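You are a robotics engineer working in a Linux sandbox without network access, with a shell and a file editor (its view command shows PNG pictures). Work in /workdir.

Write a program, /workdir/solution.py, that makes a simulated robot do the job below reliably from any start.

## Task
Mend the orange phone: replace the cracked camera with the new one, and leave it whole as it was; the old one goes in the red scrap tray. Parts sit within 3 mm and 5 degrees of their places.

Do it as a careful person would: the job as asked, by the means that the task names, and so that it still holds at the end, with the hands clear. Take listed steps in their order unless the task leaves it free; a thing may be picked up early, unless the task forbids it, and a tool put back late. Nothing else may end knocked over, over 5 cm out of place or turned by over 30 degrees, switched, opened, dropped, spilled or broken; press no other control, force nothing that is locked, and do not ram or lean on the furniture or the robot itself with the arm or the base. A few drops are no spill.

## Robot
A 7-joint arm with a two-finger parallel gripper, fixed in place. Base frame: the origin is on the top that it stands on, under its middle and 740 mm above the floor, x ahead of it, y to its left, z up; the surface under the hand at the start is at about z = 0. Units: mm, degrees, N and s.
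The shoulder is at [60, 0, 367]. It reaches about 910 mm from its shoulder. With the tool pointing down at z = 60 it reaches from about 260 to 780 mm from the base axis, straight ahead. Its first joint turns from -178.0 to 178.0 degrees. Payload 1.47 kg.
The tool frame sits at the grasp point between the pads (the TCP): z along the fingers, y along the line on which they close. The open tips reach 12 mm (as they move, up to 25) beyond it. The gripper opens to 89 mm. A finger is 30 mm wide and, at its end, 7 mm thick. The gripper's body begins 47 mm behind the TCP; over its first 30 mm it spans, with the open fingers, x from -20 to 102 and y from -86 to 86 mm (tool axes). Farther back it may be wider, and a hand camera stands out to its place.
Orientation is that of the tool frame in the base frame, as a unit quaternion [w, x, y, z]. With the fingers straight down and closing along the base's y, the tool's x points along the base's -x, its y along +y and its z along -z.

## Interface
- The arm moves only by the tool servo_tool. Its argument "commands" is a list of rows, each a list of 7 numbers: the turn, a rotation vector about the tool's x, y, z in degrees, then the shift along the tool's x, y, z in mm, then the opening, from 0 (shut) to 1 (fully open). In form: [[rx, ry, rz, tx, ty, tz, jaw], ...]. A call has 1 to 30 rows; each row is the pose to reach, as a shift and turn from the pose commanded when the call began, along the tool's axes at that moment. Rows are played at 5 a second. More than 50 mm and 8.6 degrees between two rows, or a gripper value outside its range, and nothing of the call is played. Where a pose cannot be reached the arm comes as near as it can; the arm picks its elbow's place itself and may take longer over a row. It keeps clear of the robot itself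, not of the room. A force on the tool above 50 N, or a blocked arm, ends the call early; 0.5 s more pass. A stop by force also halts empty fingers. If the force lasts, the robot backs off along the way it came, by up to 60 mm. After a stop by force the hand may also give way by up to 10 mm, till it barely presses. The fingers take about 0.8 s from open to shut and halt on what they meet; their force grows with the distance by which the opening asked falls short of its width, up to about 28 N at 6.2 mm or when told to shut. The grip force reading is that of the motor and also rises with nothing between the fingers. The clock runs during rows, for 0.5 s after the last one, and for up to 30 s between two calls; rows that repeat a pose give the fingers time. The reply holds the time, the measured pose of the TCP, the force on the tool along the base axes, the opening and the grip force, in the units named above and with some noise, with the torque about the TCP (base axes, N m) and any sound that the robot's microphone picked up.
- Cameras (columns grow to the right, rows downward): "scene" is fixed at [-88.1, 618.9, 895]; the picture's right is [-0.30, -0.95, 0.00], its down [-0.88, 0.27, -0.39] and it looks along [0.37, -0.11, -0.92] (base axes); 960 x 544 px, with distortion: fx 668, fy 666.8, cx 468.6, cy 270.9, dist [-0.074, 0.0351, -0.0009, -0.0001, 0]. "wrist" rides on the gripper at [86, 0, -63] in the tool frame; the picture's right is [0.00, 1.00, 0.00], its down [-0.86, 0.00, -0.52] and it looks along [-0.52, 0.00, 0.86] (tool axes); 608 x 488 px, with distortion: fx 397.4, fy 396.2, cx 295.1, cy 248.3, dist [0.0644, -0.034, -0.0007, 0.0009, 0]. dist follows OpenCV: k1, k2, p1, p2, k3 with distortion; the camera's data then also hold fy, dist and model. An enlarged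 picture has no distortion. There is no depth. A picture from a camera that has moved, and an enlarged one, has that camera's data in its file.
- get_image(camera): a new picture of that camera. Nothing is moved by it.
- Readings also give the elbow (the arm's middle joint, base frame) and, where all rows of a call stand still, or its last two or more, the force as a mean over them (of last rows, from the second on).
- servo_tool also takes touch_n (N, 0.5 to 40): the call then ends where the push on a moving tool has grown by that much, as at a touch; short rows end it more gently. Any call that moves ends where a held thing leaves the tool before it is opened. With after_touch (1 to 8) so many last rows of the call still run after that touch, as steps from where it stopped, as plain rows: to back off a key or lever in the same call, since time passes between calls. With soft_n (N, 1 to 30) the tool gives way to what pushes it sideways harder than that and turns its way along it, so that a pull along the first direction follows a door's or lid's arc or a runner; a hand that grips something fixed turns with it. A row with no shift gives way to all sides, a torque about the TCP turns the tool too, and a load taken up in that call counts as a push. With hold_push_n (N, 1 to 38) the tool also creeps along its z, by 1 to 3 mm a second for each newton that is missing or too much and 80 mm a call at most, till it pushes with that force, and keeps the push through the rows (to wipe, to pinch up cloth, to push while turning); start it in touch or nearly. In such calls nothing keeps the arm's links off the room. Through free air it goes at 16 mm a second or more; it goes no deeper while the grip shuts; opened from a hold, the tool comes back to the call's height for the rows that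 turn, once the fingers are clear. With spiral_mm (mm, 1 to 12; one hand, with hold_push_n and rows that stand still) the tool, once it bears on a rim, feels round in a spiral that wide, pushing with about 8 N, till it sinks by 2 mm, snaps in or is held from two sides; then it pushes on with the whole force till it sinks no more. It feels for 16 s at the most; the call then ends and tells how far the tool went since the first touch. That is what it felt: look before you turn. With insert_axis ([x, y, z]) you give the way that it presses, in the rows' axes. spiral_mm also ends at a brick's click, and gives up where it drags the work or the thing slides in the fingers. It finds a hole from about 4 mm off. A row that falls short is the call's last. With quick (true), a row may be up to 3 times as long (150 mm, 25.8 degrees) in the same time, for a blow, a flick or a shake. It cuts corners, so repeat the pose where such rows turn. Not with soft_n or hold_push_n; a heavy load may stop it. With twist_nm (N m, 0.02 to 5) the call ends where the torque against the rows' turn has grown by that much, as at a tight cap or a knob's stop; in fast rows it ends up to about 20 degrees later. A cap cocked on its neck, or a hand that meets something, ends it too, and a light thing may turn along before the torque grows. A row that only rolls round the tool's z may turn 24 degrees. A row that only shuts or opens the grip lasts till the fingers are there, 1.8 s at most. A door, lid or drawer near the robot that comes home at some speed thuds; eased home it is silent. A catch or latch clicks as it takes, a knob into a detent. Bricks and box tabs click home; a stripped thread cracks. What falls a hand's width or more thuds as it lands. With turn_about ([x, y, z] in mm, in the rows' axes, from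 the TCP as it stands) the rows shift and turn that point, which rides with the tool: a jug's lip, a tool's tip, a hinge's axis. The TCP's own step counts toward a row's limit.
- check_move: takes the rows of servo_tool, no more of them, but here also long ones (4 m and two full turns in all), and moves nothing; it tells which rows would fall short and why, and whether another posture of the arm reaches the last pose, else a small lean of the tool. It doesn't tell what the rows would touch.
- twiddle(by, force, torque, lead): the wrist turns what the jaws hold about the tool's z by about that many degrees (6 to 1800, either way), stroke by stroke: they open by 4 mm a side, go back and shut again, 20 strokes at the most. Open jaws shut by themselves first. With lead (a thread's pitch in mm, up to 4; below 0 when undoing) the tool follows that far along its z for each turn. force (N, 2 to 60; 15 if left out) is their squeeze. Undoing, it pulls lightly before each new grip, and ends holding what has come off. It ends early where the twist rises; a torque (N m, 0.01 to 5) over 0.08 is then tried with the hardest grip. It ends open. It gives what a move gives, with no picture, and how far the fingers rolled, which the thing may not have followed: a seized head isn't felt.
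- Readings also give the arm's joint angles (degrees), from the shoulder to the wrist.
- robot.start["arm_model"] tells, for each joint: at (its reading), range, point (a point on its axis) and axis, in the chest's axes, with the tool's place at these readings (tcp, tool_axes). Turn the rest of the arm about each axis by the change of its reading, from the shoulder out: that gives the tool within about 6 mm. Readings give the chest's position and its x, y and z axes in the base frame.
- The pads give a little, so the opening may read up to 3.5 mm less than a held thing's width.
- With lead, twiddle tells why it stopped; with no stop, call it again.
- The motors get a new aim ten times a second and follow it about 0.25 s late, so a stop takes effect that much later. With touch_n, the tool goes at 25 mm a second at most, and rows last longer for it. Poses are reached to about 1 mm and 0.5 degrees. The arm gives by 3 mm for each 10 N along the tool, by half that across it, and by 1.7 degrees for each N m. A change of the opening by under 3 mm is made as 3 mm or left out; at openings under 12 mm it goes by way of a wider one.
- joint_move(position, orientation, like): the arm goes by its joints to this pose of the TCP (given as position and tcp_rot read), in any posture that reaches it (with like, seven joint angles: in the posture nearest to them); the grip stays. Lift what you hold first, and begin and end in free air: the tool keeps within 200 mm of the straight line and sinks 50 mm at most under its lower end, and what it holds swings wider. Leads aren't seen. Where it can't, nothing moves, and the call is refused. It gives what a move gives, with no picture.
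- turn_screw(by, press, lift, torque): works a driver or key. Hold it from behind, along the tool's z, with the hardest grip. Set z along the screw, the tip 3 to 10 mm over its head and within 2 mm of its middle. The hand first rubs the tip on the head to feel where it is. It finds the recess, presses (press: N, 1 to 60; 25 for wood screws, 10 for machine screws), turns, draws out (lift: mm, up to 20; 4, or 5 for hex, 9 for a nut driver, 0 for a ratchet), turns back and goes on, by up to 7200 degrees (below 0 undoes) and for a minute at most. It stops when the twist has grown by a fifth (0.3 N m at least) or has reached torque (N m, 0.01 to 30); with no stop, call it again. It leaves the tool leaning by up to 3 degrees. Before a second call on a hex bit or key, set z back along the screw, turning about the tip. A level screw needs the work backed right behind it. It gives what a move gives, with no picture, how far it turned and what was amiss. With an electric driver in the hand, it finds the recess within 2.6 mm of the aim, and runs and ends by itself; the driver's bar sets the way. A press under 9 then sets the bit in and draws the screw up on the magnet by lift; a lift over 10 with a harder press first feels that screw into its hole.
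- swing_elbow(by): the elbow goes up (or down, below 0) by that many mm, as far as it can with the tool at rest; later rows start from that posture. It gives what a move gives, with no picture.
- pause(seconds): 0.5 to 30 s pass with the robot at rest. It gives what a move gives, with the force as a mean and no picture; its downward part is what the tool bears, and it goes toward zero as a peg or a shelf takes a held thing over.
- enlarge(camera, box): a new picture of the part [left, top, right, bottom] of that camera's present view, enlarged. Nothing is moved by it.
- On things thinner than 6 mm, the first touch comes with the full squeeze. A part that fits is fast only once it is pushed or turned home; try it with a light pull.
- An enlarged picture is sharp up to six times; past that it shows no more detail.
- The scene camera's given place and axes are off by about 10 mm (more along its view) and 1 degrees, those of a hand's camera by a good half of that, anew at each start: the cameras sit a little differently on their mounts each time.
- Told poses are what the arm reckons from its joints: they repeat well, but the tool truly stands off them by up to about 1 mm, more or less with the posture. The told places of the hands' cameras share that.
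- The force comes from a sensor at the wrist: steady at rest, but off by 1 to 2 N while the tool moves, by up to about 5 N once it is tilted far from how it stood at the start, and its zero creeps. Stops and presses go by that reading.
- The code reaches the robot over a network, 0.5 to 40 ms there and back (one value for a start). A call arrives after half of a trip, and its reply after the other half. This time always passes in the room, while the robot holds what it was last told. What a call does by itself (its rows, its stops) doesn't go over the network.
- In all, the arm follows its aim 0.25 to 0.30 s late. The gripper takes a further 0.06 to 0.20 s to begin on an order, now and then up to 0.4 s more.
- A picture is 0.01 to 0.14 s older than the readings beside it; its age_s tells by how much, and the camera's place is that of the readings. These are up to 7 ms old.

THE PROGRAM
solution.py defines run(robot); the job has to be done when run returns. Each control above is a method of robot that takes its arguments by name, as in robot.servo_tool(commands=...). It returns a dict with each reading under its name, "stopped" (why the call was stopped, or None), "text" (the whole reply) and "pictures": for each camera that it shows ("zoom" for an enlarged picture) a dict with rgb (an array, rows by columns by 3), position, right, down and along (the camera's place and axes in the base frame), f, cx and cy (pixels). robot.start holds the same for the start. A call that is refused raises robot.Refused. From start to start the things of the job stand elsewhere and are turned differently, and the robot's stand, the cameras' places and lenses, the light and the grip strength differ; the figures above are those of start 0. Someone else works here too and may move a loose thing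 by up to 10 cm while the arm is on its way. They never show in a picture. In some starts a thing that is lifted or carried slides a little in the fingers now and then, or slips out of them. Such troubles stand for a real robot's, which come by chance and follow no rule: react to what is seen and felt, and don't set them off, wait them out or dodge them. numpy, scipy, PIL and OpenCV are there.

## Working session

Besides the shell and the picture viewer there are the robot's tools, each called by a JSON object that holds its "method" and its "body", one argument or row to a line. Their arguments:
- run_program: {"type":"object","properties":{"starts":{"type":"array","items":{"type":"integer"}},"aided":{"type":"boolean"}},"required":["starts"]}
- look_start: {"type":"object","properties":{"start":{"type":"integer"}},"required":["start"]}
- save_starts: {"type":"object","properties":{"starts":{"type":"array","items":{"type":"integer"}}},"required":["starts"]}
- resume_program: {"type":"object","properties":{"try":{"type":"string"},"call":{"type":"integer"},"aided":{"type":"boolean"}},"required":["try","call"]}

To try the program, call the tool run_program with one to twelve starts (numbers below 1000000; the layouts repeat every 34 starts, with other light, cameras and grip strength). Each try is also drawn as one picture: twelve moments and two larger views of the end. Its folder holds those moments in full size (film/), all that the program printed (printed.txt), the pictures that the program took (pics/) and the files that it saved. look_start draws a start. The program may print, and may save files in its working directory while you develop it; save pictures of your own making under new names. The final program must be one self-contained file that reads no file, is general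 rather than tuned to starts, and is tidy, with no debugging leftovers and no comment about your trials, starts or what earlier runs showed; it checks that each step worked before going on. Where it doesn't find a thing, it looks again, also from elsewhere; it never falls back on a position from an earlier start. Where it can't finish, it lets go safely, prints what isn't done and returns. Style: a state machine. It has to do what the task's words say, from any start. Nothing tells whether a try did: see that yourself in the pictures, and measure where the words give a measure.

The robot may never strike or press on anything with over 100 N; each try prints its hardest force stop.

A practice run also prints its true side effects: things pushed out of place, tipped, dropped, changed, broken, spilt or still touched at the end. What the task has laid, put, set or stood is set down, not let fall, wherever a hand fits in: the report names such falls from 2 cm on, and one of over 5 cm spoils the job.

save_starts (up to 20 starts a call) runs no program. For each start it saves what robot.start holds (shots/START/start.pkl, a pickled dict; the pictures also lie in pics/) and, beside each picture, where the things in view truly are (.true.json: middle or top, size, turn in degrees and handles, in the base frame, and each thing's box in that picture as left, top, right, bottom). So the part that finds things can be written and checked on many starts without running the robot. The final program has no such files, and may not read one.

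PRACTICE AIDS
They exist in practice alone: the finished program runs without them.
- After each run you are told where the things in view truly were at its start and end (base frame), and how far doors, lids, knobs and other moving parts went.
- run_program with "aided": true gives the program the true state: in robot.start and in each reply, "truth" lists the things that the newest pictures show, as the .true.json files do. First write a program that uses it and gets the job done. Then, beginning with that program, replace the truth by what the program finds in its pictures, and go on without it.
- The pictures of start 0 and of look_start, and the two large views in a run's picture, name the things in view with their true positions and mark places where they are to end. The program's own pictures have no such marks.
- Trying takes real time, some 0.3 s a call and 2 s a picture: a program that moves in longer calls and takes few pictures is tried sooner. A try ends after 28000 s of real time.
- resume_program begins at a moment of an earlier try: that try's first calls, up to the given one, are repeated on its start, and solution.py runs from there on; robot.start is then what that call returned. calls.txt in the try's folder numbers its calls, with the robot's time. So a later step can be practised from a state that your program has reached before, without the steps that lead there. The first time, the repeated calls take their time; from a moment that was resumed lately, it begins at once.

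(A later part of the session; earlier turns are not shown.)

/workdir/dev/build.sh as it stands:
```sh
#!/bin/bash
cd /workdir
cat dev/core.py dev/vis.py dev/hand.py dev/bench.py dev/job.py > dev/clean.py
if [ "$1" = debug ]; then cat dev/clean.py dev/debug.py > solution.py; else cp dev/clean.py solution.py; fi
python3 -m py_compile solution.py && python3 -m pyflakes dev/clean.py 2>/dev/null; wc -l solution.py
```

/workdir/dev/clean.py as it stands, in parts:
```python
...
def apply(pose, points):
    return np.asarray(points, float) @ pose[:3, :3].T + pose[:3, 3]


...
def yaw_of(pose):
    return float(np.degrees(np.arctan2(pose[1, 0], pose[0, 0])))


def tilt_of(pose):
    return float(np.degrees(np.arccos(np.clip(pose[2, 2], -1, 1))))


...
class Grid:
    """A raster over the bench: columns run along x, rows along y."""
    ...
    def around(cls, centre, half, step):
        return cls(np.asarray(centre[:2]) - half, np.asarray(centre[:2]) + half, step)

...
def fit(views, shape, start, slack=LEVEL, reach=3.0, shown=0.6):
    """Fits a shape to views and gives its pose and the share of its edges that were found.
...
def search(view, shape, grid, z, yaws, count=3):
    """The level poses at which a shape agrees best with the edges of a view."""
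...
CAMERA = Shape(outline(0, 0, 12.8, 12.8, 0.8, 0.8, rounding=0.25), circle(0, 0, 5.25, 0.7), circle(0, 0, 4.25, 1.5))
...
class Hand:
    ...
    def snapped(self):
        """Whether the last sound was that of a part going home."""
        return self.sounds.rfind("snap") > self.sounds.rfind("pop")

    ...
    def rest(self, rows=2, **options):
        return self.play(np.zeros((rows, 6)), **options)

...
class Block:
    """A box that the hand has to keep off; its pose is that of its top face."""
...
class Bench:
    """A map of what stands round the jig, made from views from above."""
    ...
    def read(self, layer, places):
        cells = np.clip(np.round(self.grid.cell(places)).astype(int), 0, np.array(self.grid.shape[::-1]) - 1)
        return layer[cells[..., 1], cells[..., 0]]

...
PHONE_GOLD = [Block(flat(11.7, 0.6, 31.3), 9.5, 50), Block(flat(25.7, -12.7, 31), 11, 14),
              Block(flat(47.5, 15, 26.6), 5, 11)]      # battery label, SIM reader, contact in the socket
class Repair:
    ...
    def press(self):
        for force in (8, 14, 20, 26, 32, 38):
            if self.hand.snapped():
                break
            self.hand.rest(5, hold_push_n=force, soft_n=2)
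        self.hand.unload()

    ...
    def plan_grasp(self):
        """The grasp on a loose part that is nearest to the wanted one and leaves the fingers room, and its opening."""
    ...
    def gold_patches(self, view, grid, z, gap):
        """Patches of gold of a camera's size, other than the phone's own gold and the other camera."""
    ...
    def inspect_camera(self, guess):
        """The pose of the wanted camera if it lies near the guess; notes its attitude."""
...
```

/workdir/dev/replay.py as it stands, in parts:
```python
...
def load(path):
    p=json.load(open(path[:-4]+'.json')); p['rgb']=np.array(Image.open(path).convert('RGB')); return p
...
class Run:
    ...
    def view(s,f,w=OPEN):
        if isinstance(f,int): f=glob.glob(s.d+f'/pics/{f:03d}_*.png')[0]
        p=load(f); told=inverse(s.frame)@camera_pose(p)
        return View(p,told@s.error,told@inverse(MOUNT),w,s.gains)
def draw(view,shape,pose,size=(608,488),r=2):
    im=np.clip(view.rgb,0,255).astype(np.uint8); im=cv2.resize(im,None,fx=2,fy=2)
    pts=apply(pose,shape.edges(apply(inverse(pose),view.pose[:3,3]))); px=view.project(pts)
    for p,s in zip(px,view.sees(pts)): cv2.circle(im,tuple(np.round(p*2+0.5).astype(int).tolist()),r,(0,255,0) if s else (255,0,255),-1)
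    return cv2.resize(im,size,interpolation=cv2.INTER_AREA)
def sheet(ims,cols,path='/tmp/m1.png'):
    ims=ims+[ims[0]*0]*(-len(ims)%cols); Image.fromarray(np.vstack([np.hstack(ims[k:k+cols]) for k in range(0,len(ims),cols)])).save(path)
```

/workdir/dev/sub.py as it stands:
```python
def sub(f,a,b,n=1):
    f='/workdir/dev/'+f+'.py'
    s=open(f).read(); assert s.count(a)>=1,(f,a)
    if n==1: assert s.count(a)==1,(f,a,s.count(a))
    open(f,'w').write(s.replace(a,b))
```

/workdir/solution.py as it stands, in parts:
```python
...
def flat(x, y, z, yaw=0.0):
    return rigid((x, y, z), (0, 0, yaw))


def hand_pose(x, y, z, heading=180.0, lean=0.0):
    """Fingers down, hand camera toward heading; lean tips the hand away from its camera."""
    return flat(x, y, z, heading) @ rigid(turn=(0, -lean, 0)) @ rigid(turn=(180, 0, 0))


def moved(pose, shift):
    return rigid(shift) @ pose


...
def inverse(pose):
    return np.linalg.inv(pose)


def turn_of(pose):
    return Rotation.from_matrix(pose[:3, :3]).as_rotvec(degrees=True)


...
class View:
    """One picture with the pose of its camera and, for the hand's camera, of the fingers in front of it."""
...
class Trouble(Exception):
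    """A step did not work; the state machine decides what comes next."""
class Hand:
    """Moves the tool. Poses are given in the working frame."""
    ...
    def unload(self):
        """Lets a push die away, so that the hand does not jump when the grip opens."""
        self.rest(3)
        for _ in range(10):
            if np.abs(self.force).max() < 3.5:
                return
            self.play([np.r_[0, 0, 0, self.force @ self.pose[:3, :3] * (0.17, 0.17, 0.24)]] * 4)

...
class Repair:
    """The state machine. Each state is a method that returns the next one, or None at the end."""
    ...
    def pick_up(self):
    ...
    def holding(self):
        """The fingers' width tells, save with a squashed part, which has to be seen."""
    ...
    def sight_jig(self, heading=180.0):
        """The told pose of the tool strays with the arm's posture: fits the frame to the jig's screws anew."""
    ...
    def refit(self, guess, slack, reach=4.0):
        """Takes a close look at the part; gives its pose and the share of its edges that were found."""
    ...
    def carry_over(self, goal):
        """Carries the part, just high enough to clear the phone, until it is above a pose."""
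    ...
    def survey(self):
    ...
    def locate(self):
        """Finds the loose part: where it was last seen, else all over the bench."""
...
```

{"method": "run_program", "body": {
  "starts": [111,1],
  "aided": true
}}

```text
start 111: the program ran to its end; ended at 9 s after 15 calls; force stops 0; side effects: none; picture: runs/070_start111/film.png
truly, at the start (base frame, mm): opened chassis middle [594.0, 212.0, 23.0], turned -135.0 degrees; rear shell middle [594.0, 212.0, 30.0], turned -135.0 degrees; new camera middle [541.0, 386.0, 2.0], turned -170.0 degrees; bumper case middle [594.0, 212.0, 31.0], turned -135.0 degrees; red scrap tray top [479.0, 163.0, 6.0], turned 178.0 degrees; round cell middle [330.0, -76.0, 35.0], turned -85.0 degrees; scrap tray middle [479.0, 163.0, 10.0], turned 178.0 degrees; contact plate middle [380.0, -139.0, 19.0], turned -133.0 degrees; round cell middle [293.0, -39.0, 35.0], turned -135.0 degrees; repair leaflet middle [795.0, 81.0, 133.0], turned -127.0 degrees
truly, at the end (base frame, mm): opened chassis middle [594.0, 212.0, 23.0], turned -135.0 degrees; rear shell middle [594.0, 212.0, 30.0], turned -135.0 degrees; new camera middle [541.0, 386.0, 2.0], turned -170.0 degrees; bumper case middle [594.0, 212.0, 31.0], turned -135.0 degrees; red scrap tray top [479.0, 163.0, 6.0], turned 178.0 degrees; scrap tray middle [479.0, 163.0, 10.0], turned 178.0 degrees; repair leaflet middle [795.0, 81.0, 133.0], turned -127.0 degrees; round cell middle [330.0, -76.0, 35.0], turned -85.0 degrees; contact plate middle [380.0, -139.0, 19.0], turned -133.0 degrees; round cell middle [293.0, -39.0, 35.0], turned -135.0 degrees
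start [ 86.1    0.7  -61.9  -24.47 -24.45  87.7 ] [517.4, 4.3, 308.5] [0.0, 0.0, 1.0, 0.0]
1 [ 86.1    0.7  -62.   -24.47 -24.45  87.69]
1 [ 86.     0.7  -61.9  -24.45 -24.44  87.7 ]
1 [ 85.8    0.63 -61.6  -24.47 -24.44  87.6 ]
5 [ 85.9    0.63 -61.9  -24.48 -24.43  87.61]
5 [ 85.7    0.63 -61.8  -24.49 -24.44  87.59]
['stopped', 'text', 'taken', 'truth', 'pictures'] ['stopped', 'text', 'time_s', 'position', 'tcp_rot', 'contact_force', 'mean force', 'ft_torque', 'width', 'gripper_force', 'joint angles', 'elbow', "joints allow a turn about the tool's z of", 'chest position', 'chest axes', 'truth', 'pictures']

start 1: the program ran to its end; ended at 9 s after 15 calls; force stops 0; side effects: none; picture: runs/070_start1/film.png
truly, at the start (base frame, mm): opened chassis middle [520.0, -220.0, 23.0], turned -180.0 degrees; rear shell middle [520.0, -220.0, 30.0], turned -180.0 degrees; new camera middle [495.0, -96.0, 2.0], turned 107.0 degrees; bumper case middle [520.0, -220.0, 31.0], turned -180.0 degrees; red scrap tray top [626.0, -317.0, 4.0], turned -126.0 degrees
truly, at the end (base frame, mm): opened chassis middle [520.0, -220.0, 23.0], turned -180.0 degrees; rear shell middle [520.0, -220.0, 30.0], turned -180.0 degrees; new camera middle [495.0, -96.0, 2.0], turned 107.0 degrees; bumper case middle [520.0, -220.0, 31.0], turned -180.0 degrees; red scrap tray top [626.0, -317.0, 4.0], turned -126.0 degrees
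start [ 86.3   -1.1  -61.6  -24.33 -24.41  87.62] [454.3, 90.5, 339.6] [0.0, 0.0, 1.0, 0.0]
1 [ 86.3   -1.1  -61.6  -24.33 -24.41  87.62]
1 [ 86.1   -0.7  -62.1  -24.32 -24.42  87.6 ]
1 [ 86.5   -0.8  -62.1  -24.33 -24.41  87.6 ]
5 [ 86.2   -0.82 -61.7  -24.4  -24.34  87.65]
5 [ 86.    -0.8  -62.1  -24.32 -24.41  87.62]
['stopped', 'text', 'taken', 'truth', 'pictures'] ['stopped', 'text', 'time_s', 'position', 'tcp_rot', 'contact_force', 'mean force', 'ft_torque', 'width', 'gripper_force', 'joint angles', 'elbow', "joints allow a turn about the tool's z of", 'chest position', 'chest axes', 'truth', 'pictures']
```

```bash
cd /workdir; cat > /tmp/st.py <<'E'
import glob,re,sys,numpy as np
np.set_printoptions(suppress=True,precision=2,linewidth=150)
rows=[]
for f in sorted(glob.glob(sys.argv[1])):
    L=open(f).read().split('\n')
    part=None; old=None; oldtool=None; oldheld=None
    for i,l in enumerate(L):
        m=re.match(r'(\w+) (.*) call (\d+)',l)
        if m: part=m.group(2); st=m.group(1)
        s=l.strip(); g=[np.array(x.split(),float) for x in re.findall(r'\[(.*?)\]',l)] if '[' in l and not s.startswith('!!') else []
        if part=='cracked camera' and st=='pull_off':
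            if s.startswith('refit'):
                if old is None: old=g[0]
                else: oldheld=g[0]
            if s.startswith('grip'): oldtool=g[0]
        if part=='new camera':
            if s.startswith('insert'): home=g[0]; at=g[1]; sp='spiral' in L[i-1] or 'spiral' in L[i-2]; snap=None
            if s.startswith('#') and 'snap' in s and st=='seat': snap=g[0]
            if s.startswith('release') and st=='seat': rel=g[0]
            if s.startswith('refit') and st=='check_seat' and snap is not None and abs(g[0][1]-14.7)<1 and oldheld is not None:
                hold=np.array([48,15])-home[:2]
                rows.append(np.r_[hold, rel[:2]-g[0][:2], (snap[:2]+hold)-g[0][:2], g[0][:2], old[:2], oldheld[:2]-oldtool[:2],sp])
R=np.array(rows)
print(len(R)); print('hold u,v | release-seen | snap-seen | seen | old | oldhold | spiral'); print(R.mean(0)); print(R.std(0))
for k in (2,4): print('u slope', np.polyfit(R[:,0],R[:,k],1), np.corrcoef(R[:,0],R[:,k])[0,1])
for k in (3,5): print('v slope', np.polyfit(R[:,1],R[:,k],1), np.corrcoef(R[:,1],R[:,k])[0,1])
print('corr hold u / old hold u', np.corrcoef(R[:,0],R[:,10])[0,1], 'seen/old', np.corrcoef(R[:,6],R[:,8])[0,1], np.corrcoef(R[:,7],R[:,9])[0,1])
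print('spiral vs hold u', [(a,round(R[(R[:,0]>=a)&(R[:,0]<a+.5),-1].mean(),2),((R[:,0]>=a)&(R[:,0]<a+.5)).sum()) for a in (-1.5,-1,-.5,0,.5,1) if ((R[:,0]>=a)&(R[:,0]<a+.5)).any()])
print('spiral vs hold v', [(a,round(R[(R[:,1]>=a)&(R[:,1]<a+1),-1].mean(),2),((R[:,1]>=a)&(R[:,1]<a+1)).sum()) for a in (-9,-8,-7,-6,-5,-4) if ((R[:,1]>=a)&(R[:,1]<a+1)).any()])
E
python3 /tmp/st.py 'runs/0[56]*/log.txt'
```

```text
49
hold u,v | release-seen | snap-seen | seen | old | oldhold | spiral
[ 0.02 -5.9  -0.21  0.34 -0.23  0.28 48.5  14.71 48.53 14.65  0.24 -5.7   0.37]
[0.6  1.04 1.   1.02 0.92 1.14 0.17 0.25 0.27 0.6  0.56 0.68 0.48]
u slope [ 1.48 -0.24] 0.8858248752813291
u slope [ 1.3  -0.26] 0.8478321320310247
v slope [0.75 4.78] 0.7727855979536786
v slope [0.87 5.39] 0.7961382400049745
corr hold u / old hold u -0.39355835605005607 seen/old 0.150483717537558 0.2689559817339625
spiral vs hold u [(-1.5, np.float64(0.0), np.int64(1)), (-1, np.float64(0.29), np.int64(7)), (-0.5, np.float64(0.29), np.int64(14)), (0, np.float64(0.36), np.int64(11)), (0.5, np.float64(0.5), np.int64(12)), (1, np.float64(1.0), np.int64(2))]
spiral vs hold v [(-8, np.float64(0.33), np.int64(6)), (-7, np.float64(0.33), np.int64(18)), (-6, np.float64(0.08), np.int64(13)), (-5, np.float64(0.8), np.int64(10)), (-4, np.float64(0.5), np.int64(2))]
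```

```bash
cd /workdir; dev/build.sh; cat > dev/e10.py <<'E'

def run(robot):
    np.set_printoptions(suppress=True, precision=2, linewidth=160)
    six=lambda T: np.r_[T[:3,3],turn_of(T)]
    r=Repair(robot); h,e=r.hand,r.eyes
    s=r.find_phone
    while s.__name__!='choose_step': s=s()
    print('mount', e.mount[:3,3], 'error', six(e.error), 'true mount', (e.mount@e.error)[:3,3])
    r.survey(); r.locate()
    if r.part.attitude!='up': return
    r.pick_up(); p=r.part; h0=r.hold
    for k in range(3):
        r.hold=h0
        r.sight_jig(90); r.carry_over(moved(p.seat,(0,0,25))@inverse(r.hold))
        before=h.pose
        pose,share=r.refit(h.pose@h0,p.slack)
        print('hold',(inverse(e.tool)@pose)[:3,3],round(share,2),'tool-hand',(inverse(h.pose)@e.tool)[:3,3],'rest',(inverse(before)@h.pose)[:3,3])
    print('planned',h0[:3,3])
E
cat dev/e10.py >> solution.py
```

```text
1751 solution.py
```

{"method": "run_program", "body": {
  "starts": [111,108,86,107],
  "aided": true
}}

```text
start 111: the program ran to its end; ended at 91 s after 82 calls; force stops 0; side effects: mend main camera is still touched; picture: runs/071_start111/film.png
truly, at the start (base frame, mm): opened chassis middle [594.0, 212.0, 23.0], turned -135.0 degrees; rear shell middle [594.0, 212.0, 30.0], turned -135.0 degrees; new camera middle [541.0, 386.0, 2.0], turned -170.0 degrees; bumper case middle [594.0, 212.0, 31.0], turned -135.0 degrees; red scrap tray top [479.0, 163.0, 6.0], turned 178.0 degrees; round cell middle [330.0, -76.0, 35.0], turned -85.0 degrees; scrap tray middle [479.0, 163.0, 10.0], turned 178.0 degrees; contact plate middle [380.0, -139.0, 19.0], turned -133.0 degrees; round cell middle [293.0, -39.0, 35.0], turned -135.0 degrees; repair leaflet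 middle [795.0, 81.0, 133.0], turned -127.0 degrees
truly, at the end (base frame, mm): opened chassis middle [594.0, 212.0, 23.0], turned -135.0 degrees; rear shell middle [594.0, 212.0, 30.0], turned -135.0 degrees; new camera middle [638.0, 189.0, 63.0], turned -135.0 degrees; bumper case middle [594.0, 212.0, 31.0], turned -135.0 degrees; red scrap tray top [479.0, 163.0, 6.0], turned 178.0 degrees; repair leaflet middle [795.0, 81.0, 133.0], turned -127.0 degrees; scrap tray middle [479.0, 163.0, 10.0], turned 178.0 degrees
mount [ 86.1   0.7 -61.9] error [ 4.72  1.42  2.23  0.27 -0.54 -0.31] true mount [ 83.72   5.42 -60.73]
hold [-6.76  1.62 21.4 ] 0.76 tool-hand [ 1.07 -0.99  0.16] rest [ 0.   -0.14  0.3 ]
hold [-7.01  1.5  21.62] 0.75 tool-hand [ 1.05 -1.06  0.13] rest [ 0.   -0.14  0.1 ]
hold [-6.74  1.53 21.37] 0.78 tool-hand [ 0.72 -1.02  0.48] rest [-0.14 -0.28  0.  ]
planned [-6.3  -0.51 21.81]

start 108: the program ran to its end; ended at 94 s after 82 calls; force stops 0; side effects: mend main camera is still touched; picture: runs/071_start108/film.png
truly, at the start (base frame, mm): opened chassis middle [520.0, -220.0, 23.0], turned -180.0 degrees; rear shell middle [520.0, -220.0, 30.0], turned -180.0 degrees; new camera middle [631.0, -77.0, 2.0], turned -33.0 degrees; bumper case middle [520.0, -220.0, 31.0], turned -180.0 degrees; red scrap tray top [666.0, -249.0, 4.0], turned 163.0 degrees
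truly, at the end (base frame, mm): opened chassis middle [520.0, -220.0, 23.0], turned -180.0 degrees; rear shell middle [520.0, -220.0, 30.0], turned -180.0 degrees; new camera middle [535.0, -268.0, 64.0], turned 0.0 degrees; bumper case middle [520.0, -220.0, 31.0], turned -180.0 degrees; red scrap tray top [666.0, -249.0, 4.0], turned 163.0 degrees; scrap tray middle [666.0, -249.0, 8.0], turned 163.0 degrees; repair leaflet middle [522.0, -484.0, 133.0], turned -179.0 degrees
mount [ 86.5   0.7 -62. ] error [ 7.22 -1.25  8.48 -0.27 -0.2  -0.09] true mount [ 83.2    7.92 -54.09]
hold [-5.16  0.97 22.15] 1.0 tool-hand [-0.7  -1.21 -0.01] rest [ 0.1 -0.6 -0.1]
hold [-5.18  1.   22.24] 1.0 tool-hand [-0.77 -1.14  0.04] rest [ 0.  -0.3 -0.2]
hold [-5.13  1.16 21.93] 0.79 tool-hand [-0.5  -1.24 -0.18] rest [-0.2 -0.3  0.2]
planned [-6.49 -0.05 22.01]

start 86: the program ran to its end; ended at 92 s after 84 calls; force stops 0; side effects: mend main camera is still touched; picture: runs/071_start86/film.png
truly, at the start (base frame, mm): opened chassis middle [220.0, 520.0, 23.0], turned -90.0 degrees; rear shell middle [220.0, 520.0, 30.0], turned -90.0 degrees; new camera middle [100.0, 463.0, 2.0], turned 91.0 degrees; bumper case middle [220.0, 520.0, 31.0], turned -90.0 degrees; red scrap tray top [290.0, 642.0, 4.0], turned -127.0 degrees
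truly, at the end (base frame, mm): opened chassis middle [220.0, 520.0, 23.0], turned -90.0 degrees; rear shell middle [220.0, 520.0, 30.0], turned -90.0 degrees; new camera middle [268.0, 534.0, 64.0], turned 90.0 degrees; bumper case middle [220.0, 520.0, 31.0], turned -90.0 degrees; red scrap tray top [290.0, 642.0, 4.0], turned -127.0 degrees; scrap tray middle [290.0, 642.0, 8.0], turned -127.0 degrees; repair leaflet middle [495.0, 474.0, 133.0], turned -92.0 degrees; round cell middle [237.0, 130.0, 35.0], turned -40.0 degrees; round cell middle [185.0, 130.0, 35.0], turned -90.0 degrees; contact plate middle [317.0, 120.0, 19.0], turned -88.0 degrees
mount [ 86.3  -0.7 -61.5] error [-1.91  3.12  0.47  0.14 -0.16 -0.19] true mount [ 83.39  -2.62 -62.71]
hold [-5.47 -0.79 22.12] 0.97 tool-hand [-0.76  0.84 -0.38] rest [-0.1 -0.   0.1]
hold [-6.   -0.76 22.63] 0.98 tool-hand [-0.88  0.87 -0.52] rest [-0.3 -0.3 -0.3]
hold [-5.68 -0.77 22.31] 0.97 tool-hand [-0.71  0.69 -0.47] rest [-0.1 -0.4 -0. ]
planned [-6.31 -0.16 21.8 ]

start 107: the program ran to its end; ended at 89 s after 83 calls; force stops 0; side effects: mend main camera is still touched; picture: runs/071_start107/film.png
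truly, at the start (base frame, mm): opened chassis middle [559.0, 177.0, 23.0], turned -135.0 degrees; rear shell middle [559.0, 177.0, 30.0], turned -135.0 degrees; new camera middle [632.0, 242.0, 2.0], turned -48.0 degrees; bumper case middle [559.0, 177.0, 31.0], turned -135.0 degrees; red scrap tray top [463.0, 298.0, 4.0], turned -66.0 degrees; scrap tray middle [463.0, 298.0, 8.0], turned -66.0 degrees; round cell middle [258.0, -74.0, 35.0], turned -135.0 degrees; round cell middle [295.0, -111.0, 35.0], turned -85.0 degrees; round cell middle [228.0, -104.0, 35.0], turned -35.0 degrees; round cell middle [265.0, -141.0, 35.0], turned 15.0 degrees; round cell middle [199.0, -134.0, 35.0], turned 65.0 degrees; contact plate middle [344.0, -175.0, 19.0], turned -133.0 degrees; round cell middle [235.0, -170.0, 35.0], turned 115.0 degrees
truly, at the end (base frame, mm): opened chassis middle [559.0, 177.0, 23.0], turned -135.0 degrees; rear shell middle [559.0, 177.0, 30.0], turned -135.0 degrees; new camera middle [603.0, 153.0, 64.0], turned -45.0 degrees; bumper case middle [559.0, 177.0, 31.0], turned -135.0 degrees; red scrap tray top [463.0, 298.0, 4.0], turned -66.0 degrees; scrap tray middle [463.0, 298.0, 8.0], turned -66.0 degrees; repair leaflet middle [679.0, -106.0, 133.0], turned -134.0 degrees; contact plate middle [344.0, -175.0, 19.0], turned -133.0 degrees
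mount [ 86.9   -0.03 -62.4 ] error [ 2.16  4.57  3.47  0.23 -0.5   0.34] true mount [ 81.19   2.13 -61.79]
hold [-4.77  0.11 21.8 ] 0.94 tool-hand [-1.26 -0.37 -0.2 ] rest [-0.21 -0.5   0.3 ]
hold [-4.73  0.13 21.76] 0.91 tool-hand [-1.1  -0.58 -0.15] rest [ 0.   -0.14  0.3 ]
hold [-4.48  0.11 21.52] 0.96 tool-hand [-1.27 -0.44  0.09] rest [-0.14 -0.43  0.3 ]
planned [-6.74 -0.21 21.82]
```

```bash
cd /workdir/dev; python3 - <<'EOF'
from sub import sub
sub('job', 'part.seat = self.eyes.tool @ self.hold', 'part.seat = hand.pose @ self.hold')
sub('job', '''        hold = inverse(self.eyes.tool) @ pose
        if share < 0.5 or not self.holding():
            raise Trouble(f"the {self.part.name} does not show in the fingers")
        self.hold = hold
''', '''        if share < 0.5 or not self.holding():
            raise Trouble(f"the {self.part.name} does not show in the fingers")
        self.hold = inverse(self.hand.pose) @ pose
''')
sub('job', 'flat(48, 15, 30.7)', 'flat(48.3, 14.9, 30.7)')
sub('bench', '''        self.tool = None    # the tool's pose in the last picture
''', '')
sub('bench', '''        self.tool = told @ inverse(self.mount)
        return View(picture, told @ self.error, self.tool, self.hand.width, self.gains)''', '''        return View(picture, told @ self.error, told @ inverse(self.mount), self.hand.width, self.gains)''')
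EOF
grep -n "eyes.tool" *.py | grep -v "^job_\|^clean\|^e[0-9]"; cd /workdir; dev/build.sh; cat >> solution.py <<'E'

def run(robot):
    np.set_printoptions(suppress=True, precision=1)
    h=Hand(robot); h.frame=flat(594,212,0,-45); h.opening=0
    play=h.play
    def p(steps,**o):
        s=play(steps,**o); print(np.array(steps)[-1,3:], h.pose[:3,3], turn_of(inverse(hand_pose(0,0,0,90))@h.pose), 'F',h.force, np.array(h.reading['ft_torque'])@h.frame[:3,:3], h.width, h.reading.get('heard',''), s); return s
    h.play=p
    h.unload()
E
```

```text
1748 solution.py
```

{"method": "resume_program", "body": {
  "try": "067_start111",
  "call": 251,
  "aided": true
}}

```text
start 111: the program ran to its end; ended at 336 s after 9 calls; force stops 0; side effects: mend board is still touched; mend main camera is still touched; mend wide camera is still touched; mend can is still touched; picture: runs/072_start111/film.png
truly, at the start (base frame, mm): opened chassis middle [594.0, 212.0, 23.0], turned -135.0 degrees; rear shell middle [594.0, 212.0, 30.0], turned -135.0 degrees; new camera middle [541.0, 386.0, 2.0], turned -170.0 degrees; bumper case middle [594.0, 212.0, 31.0], turned -135.0 degrees; red scrap tray top [479.0, 163.0, 6.0], turned 178.0 degrees; round cell middle [330.0, -76.0, 35.0], turned -85.0 degrees; scrap tray middle [479.0, 163.0, 10.0], turned 178.0 degrees; contact plate middle [380.0, -139.0, 19.0], turned -133.0 degrees; round cell middle [293.0, -39.0, 35.0], turned -135.0 degrees; repair leaflet middle [795.0, 81.0, 133.0], turned -127.0 degrees
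truly, at the end (base frame, mm): opened chassis middle [594.0, 212.0, 23.0], turned -135.0 degrees; customer board middle [620.0, 186.0, 26.0], turned -135.0 degrees; lower board middle [560.0, 246.0, 26.0], turned -135.0 degrees; fitted battery middle [587.0, 220.0, 28.0], turned -135.0 degrees; speaker box middle [560.0, 246.0, 29.0], turned -135.0 degrees; rear shell middle [707.0, 269.0, 5.0], turned -135.0 degrees; new camera middle [634.0, 189.0, 31.0], turned -134.0 degrees; second camera middle [628.0, 177.0, 29.0], turned -135.0 degrees; third camera middle [618.0, 167.0, 29.0], turned -135.0 degrees; chip can middle [620.0, 202.0, 29.0], turned -135.0 degrees; buzzer motor middle [572.0, 258.0, 29.0], turned -135.0 degrees; usb socket middle [560.0, 246.0, 29.0], turned -135.0 degrees; audio jack middle [548.0, 234.0, 29.0], turned -135.0 degrees; bumper case middle [499.0, 39.0, 8.0], turned -135.0 degrees; scrap tray middle [479.0, 163.0, 10.0], turned 178.0 degrees; repair leaflet middle [795.0, 81.0, 133.0], turned -127.0 degrees
[0. 0. 0.] [46.2 22.8 52.2] [-1.   0.6 -1.3] F [-0.4 -0.2 36.2] [-0.3 -0.1 -0. ] 12.7  None
[ 0.   0.  -8.7] [45.5 22.6 52.3] [-1.1  0.8 -1.5] F [ 4.2  6.5 19.9] [ 0.  -0.3  0.1] 12.7  None
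[ 1.1  0.8 -4.7] [45.2 22.1 52.4] [-0.9  0.7 -1.5] F [ 4.3  7.  13.1] [ 0.1 -0.3  0.1] 12.7  None
[ 1.2  0.8 -3.1] [45.2 22.  52.4] [-0.8  0.7 -1.5] F [ 4.3  6.8 10.3] [ 0.1 -0.2  0.1] 12.7  None
[ 1.1  0.8 -2.5] [44.6 21.1 52.7] [-0.4  0.2 -1.4] F [2.6 4.5 8.1] [ 0.  -0.3  0.1] 12.7  None
[ 0.8  0.5 -1.9] [44.5 20.4 52.6] [-0.3  0.  -1.4] F [0.9 3.3 6.3] [ 0.1 -0.1  0.1] 12.7  None
[ 0.6  0.2 -1.5] [44.2 20.2 52.6] [-0.2 -0.1 -1.3] F [1.3 2.1 4.9] [ 0.1 -0.2  0. ] 12.7  None
[ 0.4  0.2 -1.2] [44.2 20.2 52.6] [-0.2 -0.2 -1.3] F [1.2 1.9 3.8] [ 0.  -0.2  0. ] 12.7  None
[ 0.3  0.2 -0.9] [44.3 19.9 52.9] [-0.1 -0.1 -1.3] F [1.9 2.4 2.3] [ 0.  -0.1  0. ] 12.7  None
```

```bash
cd /workdir; sed -i 's/^    h.unload()$/    for n in (26,14,6,2): h.rest(5,hold_push_n=n,soft_n=1)\n    h.unload()/' solution.py; tail -5 solution.py
```

```text
    def p(steps,**o):
        s=play(steps,**o); print(np.array(steps)[-1,3:], h.pose[:3,3], turn_of(inverse(hand_pose(0,0,0,90))@h.pose), 'F',h.force, np.array(h.reading['ft_torque'])@h.frame[:3,:3], h.width, h.reading.get('heard',''), s); return s
    h.play=p
    for n in (26,14,6,2): h.rest(5,hold_push_n=n,soft_n=1)
    h.unload()
```

{"method": "resume_program", "body": {
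  "try": "067_start111",
  "call": 251,
  "aided": true
}}

```text
start 111: the program ran to its end; ended at 332 s after 5 calls; force stops 0; side effects: mend board is still touched; mend main camera is still touched; picture: runs/073_start111/film.png
truly, at the start (base frame, mm): opened chassis middle [594.0, 212.0, 23.0], turned -135.0 degrees; rear shell middle [594.0, 212.0, 30.0], turned -135.0 degrees; new camera middle [541.0, 386.0, 2.0], turned -170.0 degrees; bumper case middle [594.0, 212.0, 31.0], turned -135.0 degrees; red scrap tray top [479.0, 163.0, 6.0], turned 178.0 degrees; round cell middle [330.0, -76.0, 35.0], turned -85.0 degrees; scrap tray middle [479.0, 163.0, 10.0], turned 178.0 degrees; contact plate middle [380.0, -139.0, 19.0], turned -133.0 degrees; round cell middle [293.0, -39.0, 35.0], turned -135.0 degrees; repair leaflet middle [795.0, 81.0, 133.0], turned -127.0 degrees
truly, at the end (base frame, mm): opened chassis middle [594.0, 212.0, 23.0], turned -135.0 degrees; customer board middle [620.0, 186.0, 26.0], turned -135.0 degrees; lower board middle [560.0, 246.0, 26.0], turned -135.0 degrees; fitted battery middle [587.0, 220.0, 28.0], turned -135.0 degrees; speaker box middle [560.0, 246.0, 29.0], turned -135.0 degrees; rear shell middle [707.0, 269.0, 5.0], turned -135.0 degrees; new camera middle [637.0, 190.0, 31.0], turned -133.0 degrees; second camera middle [628.0, 177.0, 29.0], turned -135.0 degrees; third camera middle [618.0, 167.0, 29.0], turned -135.0 degrees; chip can middle [620.0, 202.0, 29.0], turned -135.0 degrees; buzzer motor middle [572.0, 258.0, 29.0], turned -135.0 degrees; usb socket middle [560.0, 246.0, 29.0], turned -135.0 degrees; audio jack middle [548.0, 234.0, 29.0], turned -135.0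 degrees; bumper case middle [499.0, 39.0, 8.0], turned -135.0 degrees; scrap tray middle [479.0, 163.0, 10.0], turned 178.0 degrees; repair leaflet middle [795.0, 81.0, 133.0], turned -127.0 degrees
[0. 0. 0.] [46.2 22.8 52.2] [-0.9  0.9 -1.3] F [ 0.6  2.  28. ] [-0.2 -0.1 -0. ] 12.7  None
[0. 0. 0.] [45.8 22.5 52.3] [-0.8  0.9 -1.5] F [ 0.6  1.9 17.4] [-0.1 -0.2 -0. ] 12.7  None
[0. 0. 0.] [45.3 21.8 52.6] [-0.3  1.1 -1.6] F [1.  1.4 8.5] [-0.1 -0.1  0. ] 12.7  None
[0. 0. 0.] [45.  21.6 52.9] [-0.2  1.  -1.7] F [1.1 1.6 3.5] [-0.  -0.1  0. ] 12.7  None
[0. 0. 0.] [45.  21.6 52.8] [-0.2  1.  -1.7] F [0.6 1.7 3.5] [ 0.  -0.1  0. ] 12.7  None
```

```bash
cd /workdir/dev; python3 - <<'EOF'
from sub import sub
sub('job', '''    def press(self):
        for force in (8, 14, 20, 26, 32, 38):
            if self.hand.snapped():
                break
            self.hand.rest(5, hold_push_n=force, soft_n=2)
        self.hand.unload()
''', '''    def press(self):
        """Presses ever harder till the part snaps home, and eases off again; the hand gives way sideways."""
        hand, force = self.hand, 2
        while force < 38 and not hand.snapped():
            force += 6
            hand.rest(5, hold_push_n=force, soft_n=2)
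        for lesser in range(force - 12, 1, -12):
            hand.rest(5, hold_push_n=lesser, soft_n=2)
        hand.unload()
''')
sub('job', 'Grid.around(middle, 15, 0.25), level', 'Grid.around(middle, 11, 0.25), level')
EOF
cat > /tmp/r2.py <<'E'
exec(open('/workdir/dev/replay.py').read())
r=Run('067_start114',True)
class Rob: start=pickle.load(open('/workdir/shots/114/start.pkl','rb'))
rep=Repair(Rob())
fs=[f for f in r.files if f.endswith('wrist.png')]
# the first survey
import re
rep.bench=Bench([r.view(f) for f in fs[10:12]])
for p in rep.layers: p.seated=False
rep.old.seated=False; rep.part=rep.old
rep.new.place=flat(*apply(inverse(r.frame),[659,271,4.4]),-11+90+45)
for pair in ((242,245),(257,260)):
    it=iter(pair)
    rep.look_from=lambda *a: None
    rep.eyes.look_at=lambda *a: r.view(next(it))
    p=rep.inspect_camera(flat(-9.6,96.4,4)); print(None if p is None else six(p), rep.part.attitude)
rep.old.place=p
g,o=rep.plan_grasp() if rep.hand.__setattr__('frame',r.frame) is None else None
print(None if g is None else (g[:3,3],yaw_of(g),tilt_of(g)),o)
E
python3 /tmp/r2.py
```

```text
067_start114 error [-4.75 -2.37 -1.09  0.55 -0.09  0.28] jig [-8.57 -5.47  0.    0.    0.   -0.38] share 0.89
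None up
None upTraceback (most recent call last):
  File "/tmp/r2.py", line 18, in <module>
    g,o=rep.plan_grasp() if rep.hand.__setattr__('frame',r.frame) is None else None
        ~~~~~~~~~~~~~~^^
  File "<string>", line 1503, in plan_grasp
TypeError: 'NoneType' object is not subscriptable
```

```bash
cd /workdir; cat >> /tmp/r2.py <<'E'
E
sed -i '/^rep.old.place=p/,$d' /tmp/r2.py; cat >> /tmp/r2.py <<'E'
views=[r.view(242),r.view(245)]
print(six(rep.new.place))
ims=[]
for v in views:
    g=Grid.around((-9.6,96.4),28,0.25)
    ps=rep.gold_patches(v,g,4,4); print([(p.mean(0),np.ptp(p,axis=0),len(p)/16) for p in ps])
middle=np.r_[ps[0].mean(0),4.4]
for rep.part.attitude in ('up','down'):
    pose = search(views[0], rep.part.face, Grid.around(middle, 11, 0.25), 4.4, range(0, 90, 5), 1)[0]
    print(six(pose))
    pose, share = fit(views, rep.part.face, pose, (3, 3, 3, 1.5, 1.5, 9), 2); print(six(pose),share)
    ims+=[draw(v,rep.part.face,pose) for v in views]
sheet(ims,2)
E
python3 /tmp/r2.py
```

```text
067_start114 error [-4.75 -2.37 -1.09  0.55 -0.09  0.28] jig [-8.57 -5.47  0.    0.    0.   -0.38] share 0.89
None up
None up
[  4.85  87.6    4.4    0.     0.   124.  ]
[(array([-8.82, 95.2 ]), array([18.5, 25. ]), 187.625)]
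[(array([-8.65, 96.62]), array([22.5 , 16.75]), 192.8125)]
[-8.9  95.87  4.4   0.    0.   30.  ]
[-8.37 96.2   3.42  0.32 -1.59 27.86] 0.5
[-8.9  95.87  4.4   0.    0.   30.  ]
[-8.37 96.2   3.42  0.32 -1.59 27.86] 1.0
```

View /tmp/m1.png

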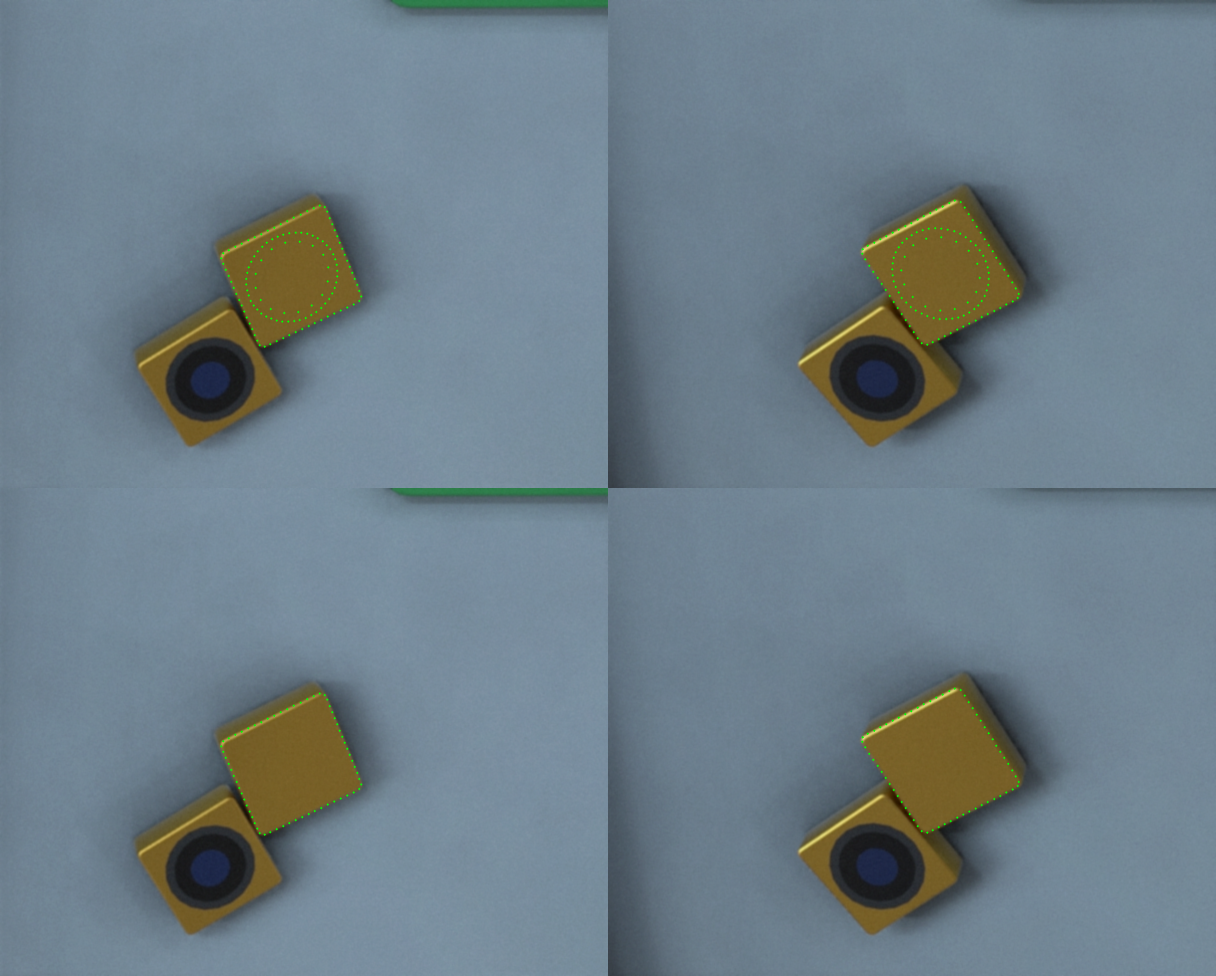

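```bash
cd /workdir/dev; python3 - <<'EOF'
from sub import sub
sub('job', '''        for block in PHONE_GOLD + ([] if place is None else [Block(place, 16, 16)]):
''', '''        faces = [] if place is None else [Block(moved(place, (0, 0, -down)), 17, 17) for down in (0, other.thickness)]
        for block in PHONE_GOLD + faces:
''')
EOF
cd /workdir; sed -i '/^rep.new.place=/,$d' /tmp/r2.py; cat >> /tmp/r2.py <<'E'
views=[r.view(242),r.view(245)]
p0=fit(views,CAMERA,flat(4.85,87.6,4.4,124),(3,3,3,1,1,9),3)[0]; print(six(p0))
rep.hand.frame=r.frame
for d in ((0,0),(1,0),(-1,0),(0,1),(0,-1),(2,-2)):
  rep.new.place=flat(*(p0[:2,3]+d),4.4,yaw_of(p0))
  for pair in ((242,245),(257,260)):
    it=iter(pair)
    rep.look_from=lambda *a: None
    rep.eyes.look_at=lambda *a: r.view(next(it))
    p=rep.inspect_camera(flat(-9.6,96.4,4)); print(d,None if p is None else six(p), rep.part.attitude)
  if d==(0,0):
    rep.old.place=p
    g,o=rep.plan_grasp()
    print(None if g is None else (g[:3,3],yaw_of(g),tilt_of(g)),o); rep.old.place=None
E
python3 /tmp/r2.py
```

```text
067_start114 error [-4.75 -2.37 -1.09  0.55 -0.09  0.28] jig [-8.57 -5.47  0.    0.    0.   -0.38] share 0.89
[  4.2   87.94   3.27  -1.26  -0.79 123.9 ]
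(0, 0) [-8.37 96.2   4.4   0.    0.   27.87] down
(0, 0) [-8.34 96.37  4.4   0.    0.   27.74] down
(array([-11.9 , 108.99,  26.11]), 105.74163887895564, 180.0) 21.68155893186003
(1, 0) [-8.37 96.2   4.4   0.    0.   27.87] down
(1, 0) [-8.34 96.37  4.4   0.    0.   27.74] down
(-1, 0) [-8.37 96.2   4.4   0.    0.   27.87] down
(-1, 0) [-8.34 96.37  4.4   0.    0.   27.74] down
(0, 1) [-8.37 96.2   4.4   0.    0.   27.87] down
(0, 1) [-8.34 96.37  4.4   0.    0.   27.74] down
(0, -1) [-8.37 96.2   4.4   0.    0.   27.86] down
(0, -1) [-8.34 96.37  4.4   0.    0.   27.74] down
(2, -2) [-8.37 96.2   4.4   0.    0.   27.86] down
(2, -2) [-8.34 96.37  4.4   0.    0.   27.74] down
```

```bash
cd /workdir; dev/build.sh debug; cp dev/job.py dev/job_v8.py
```

```text
1824 solution.py
```

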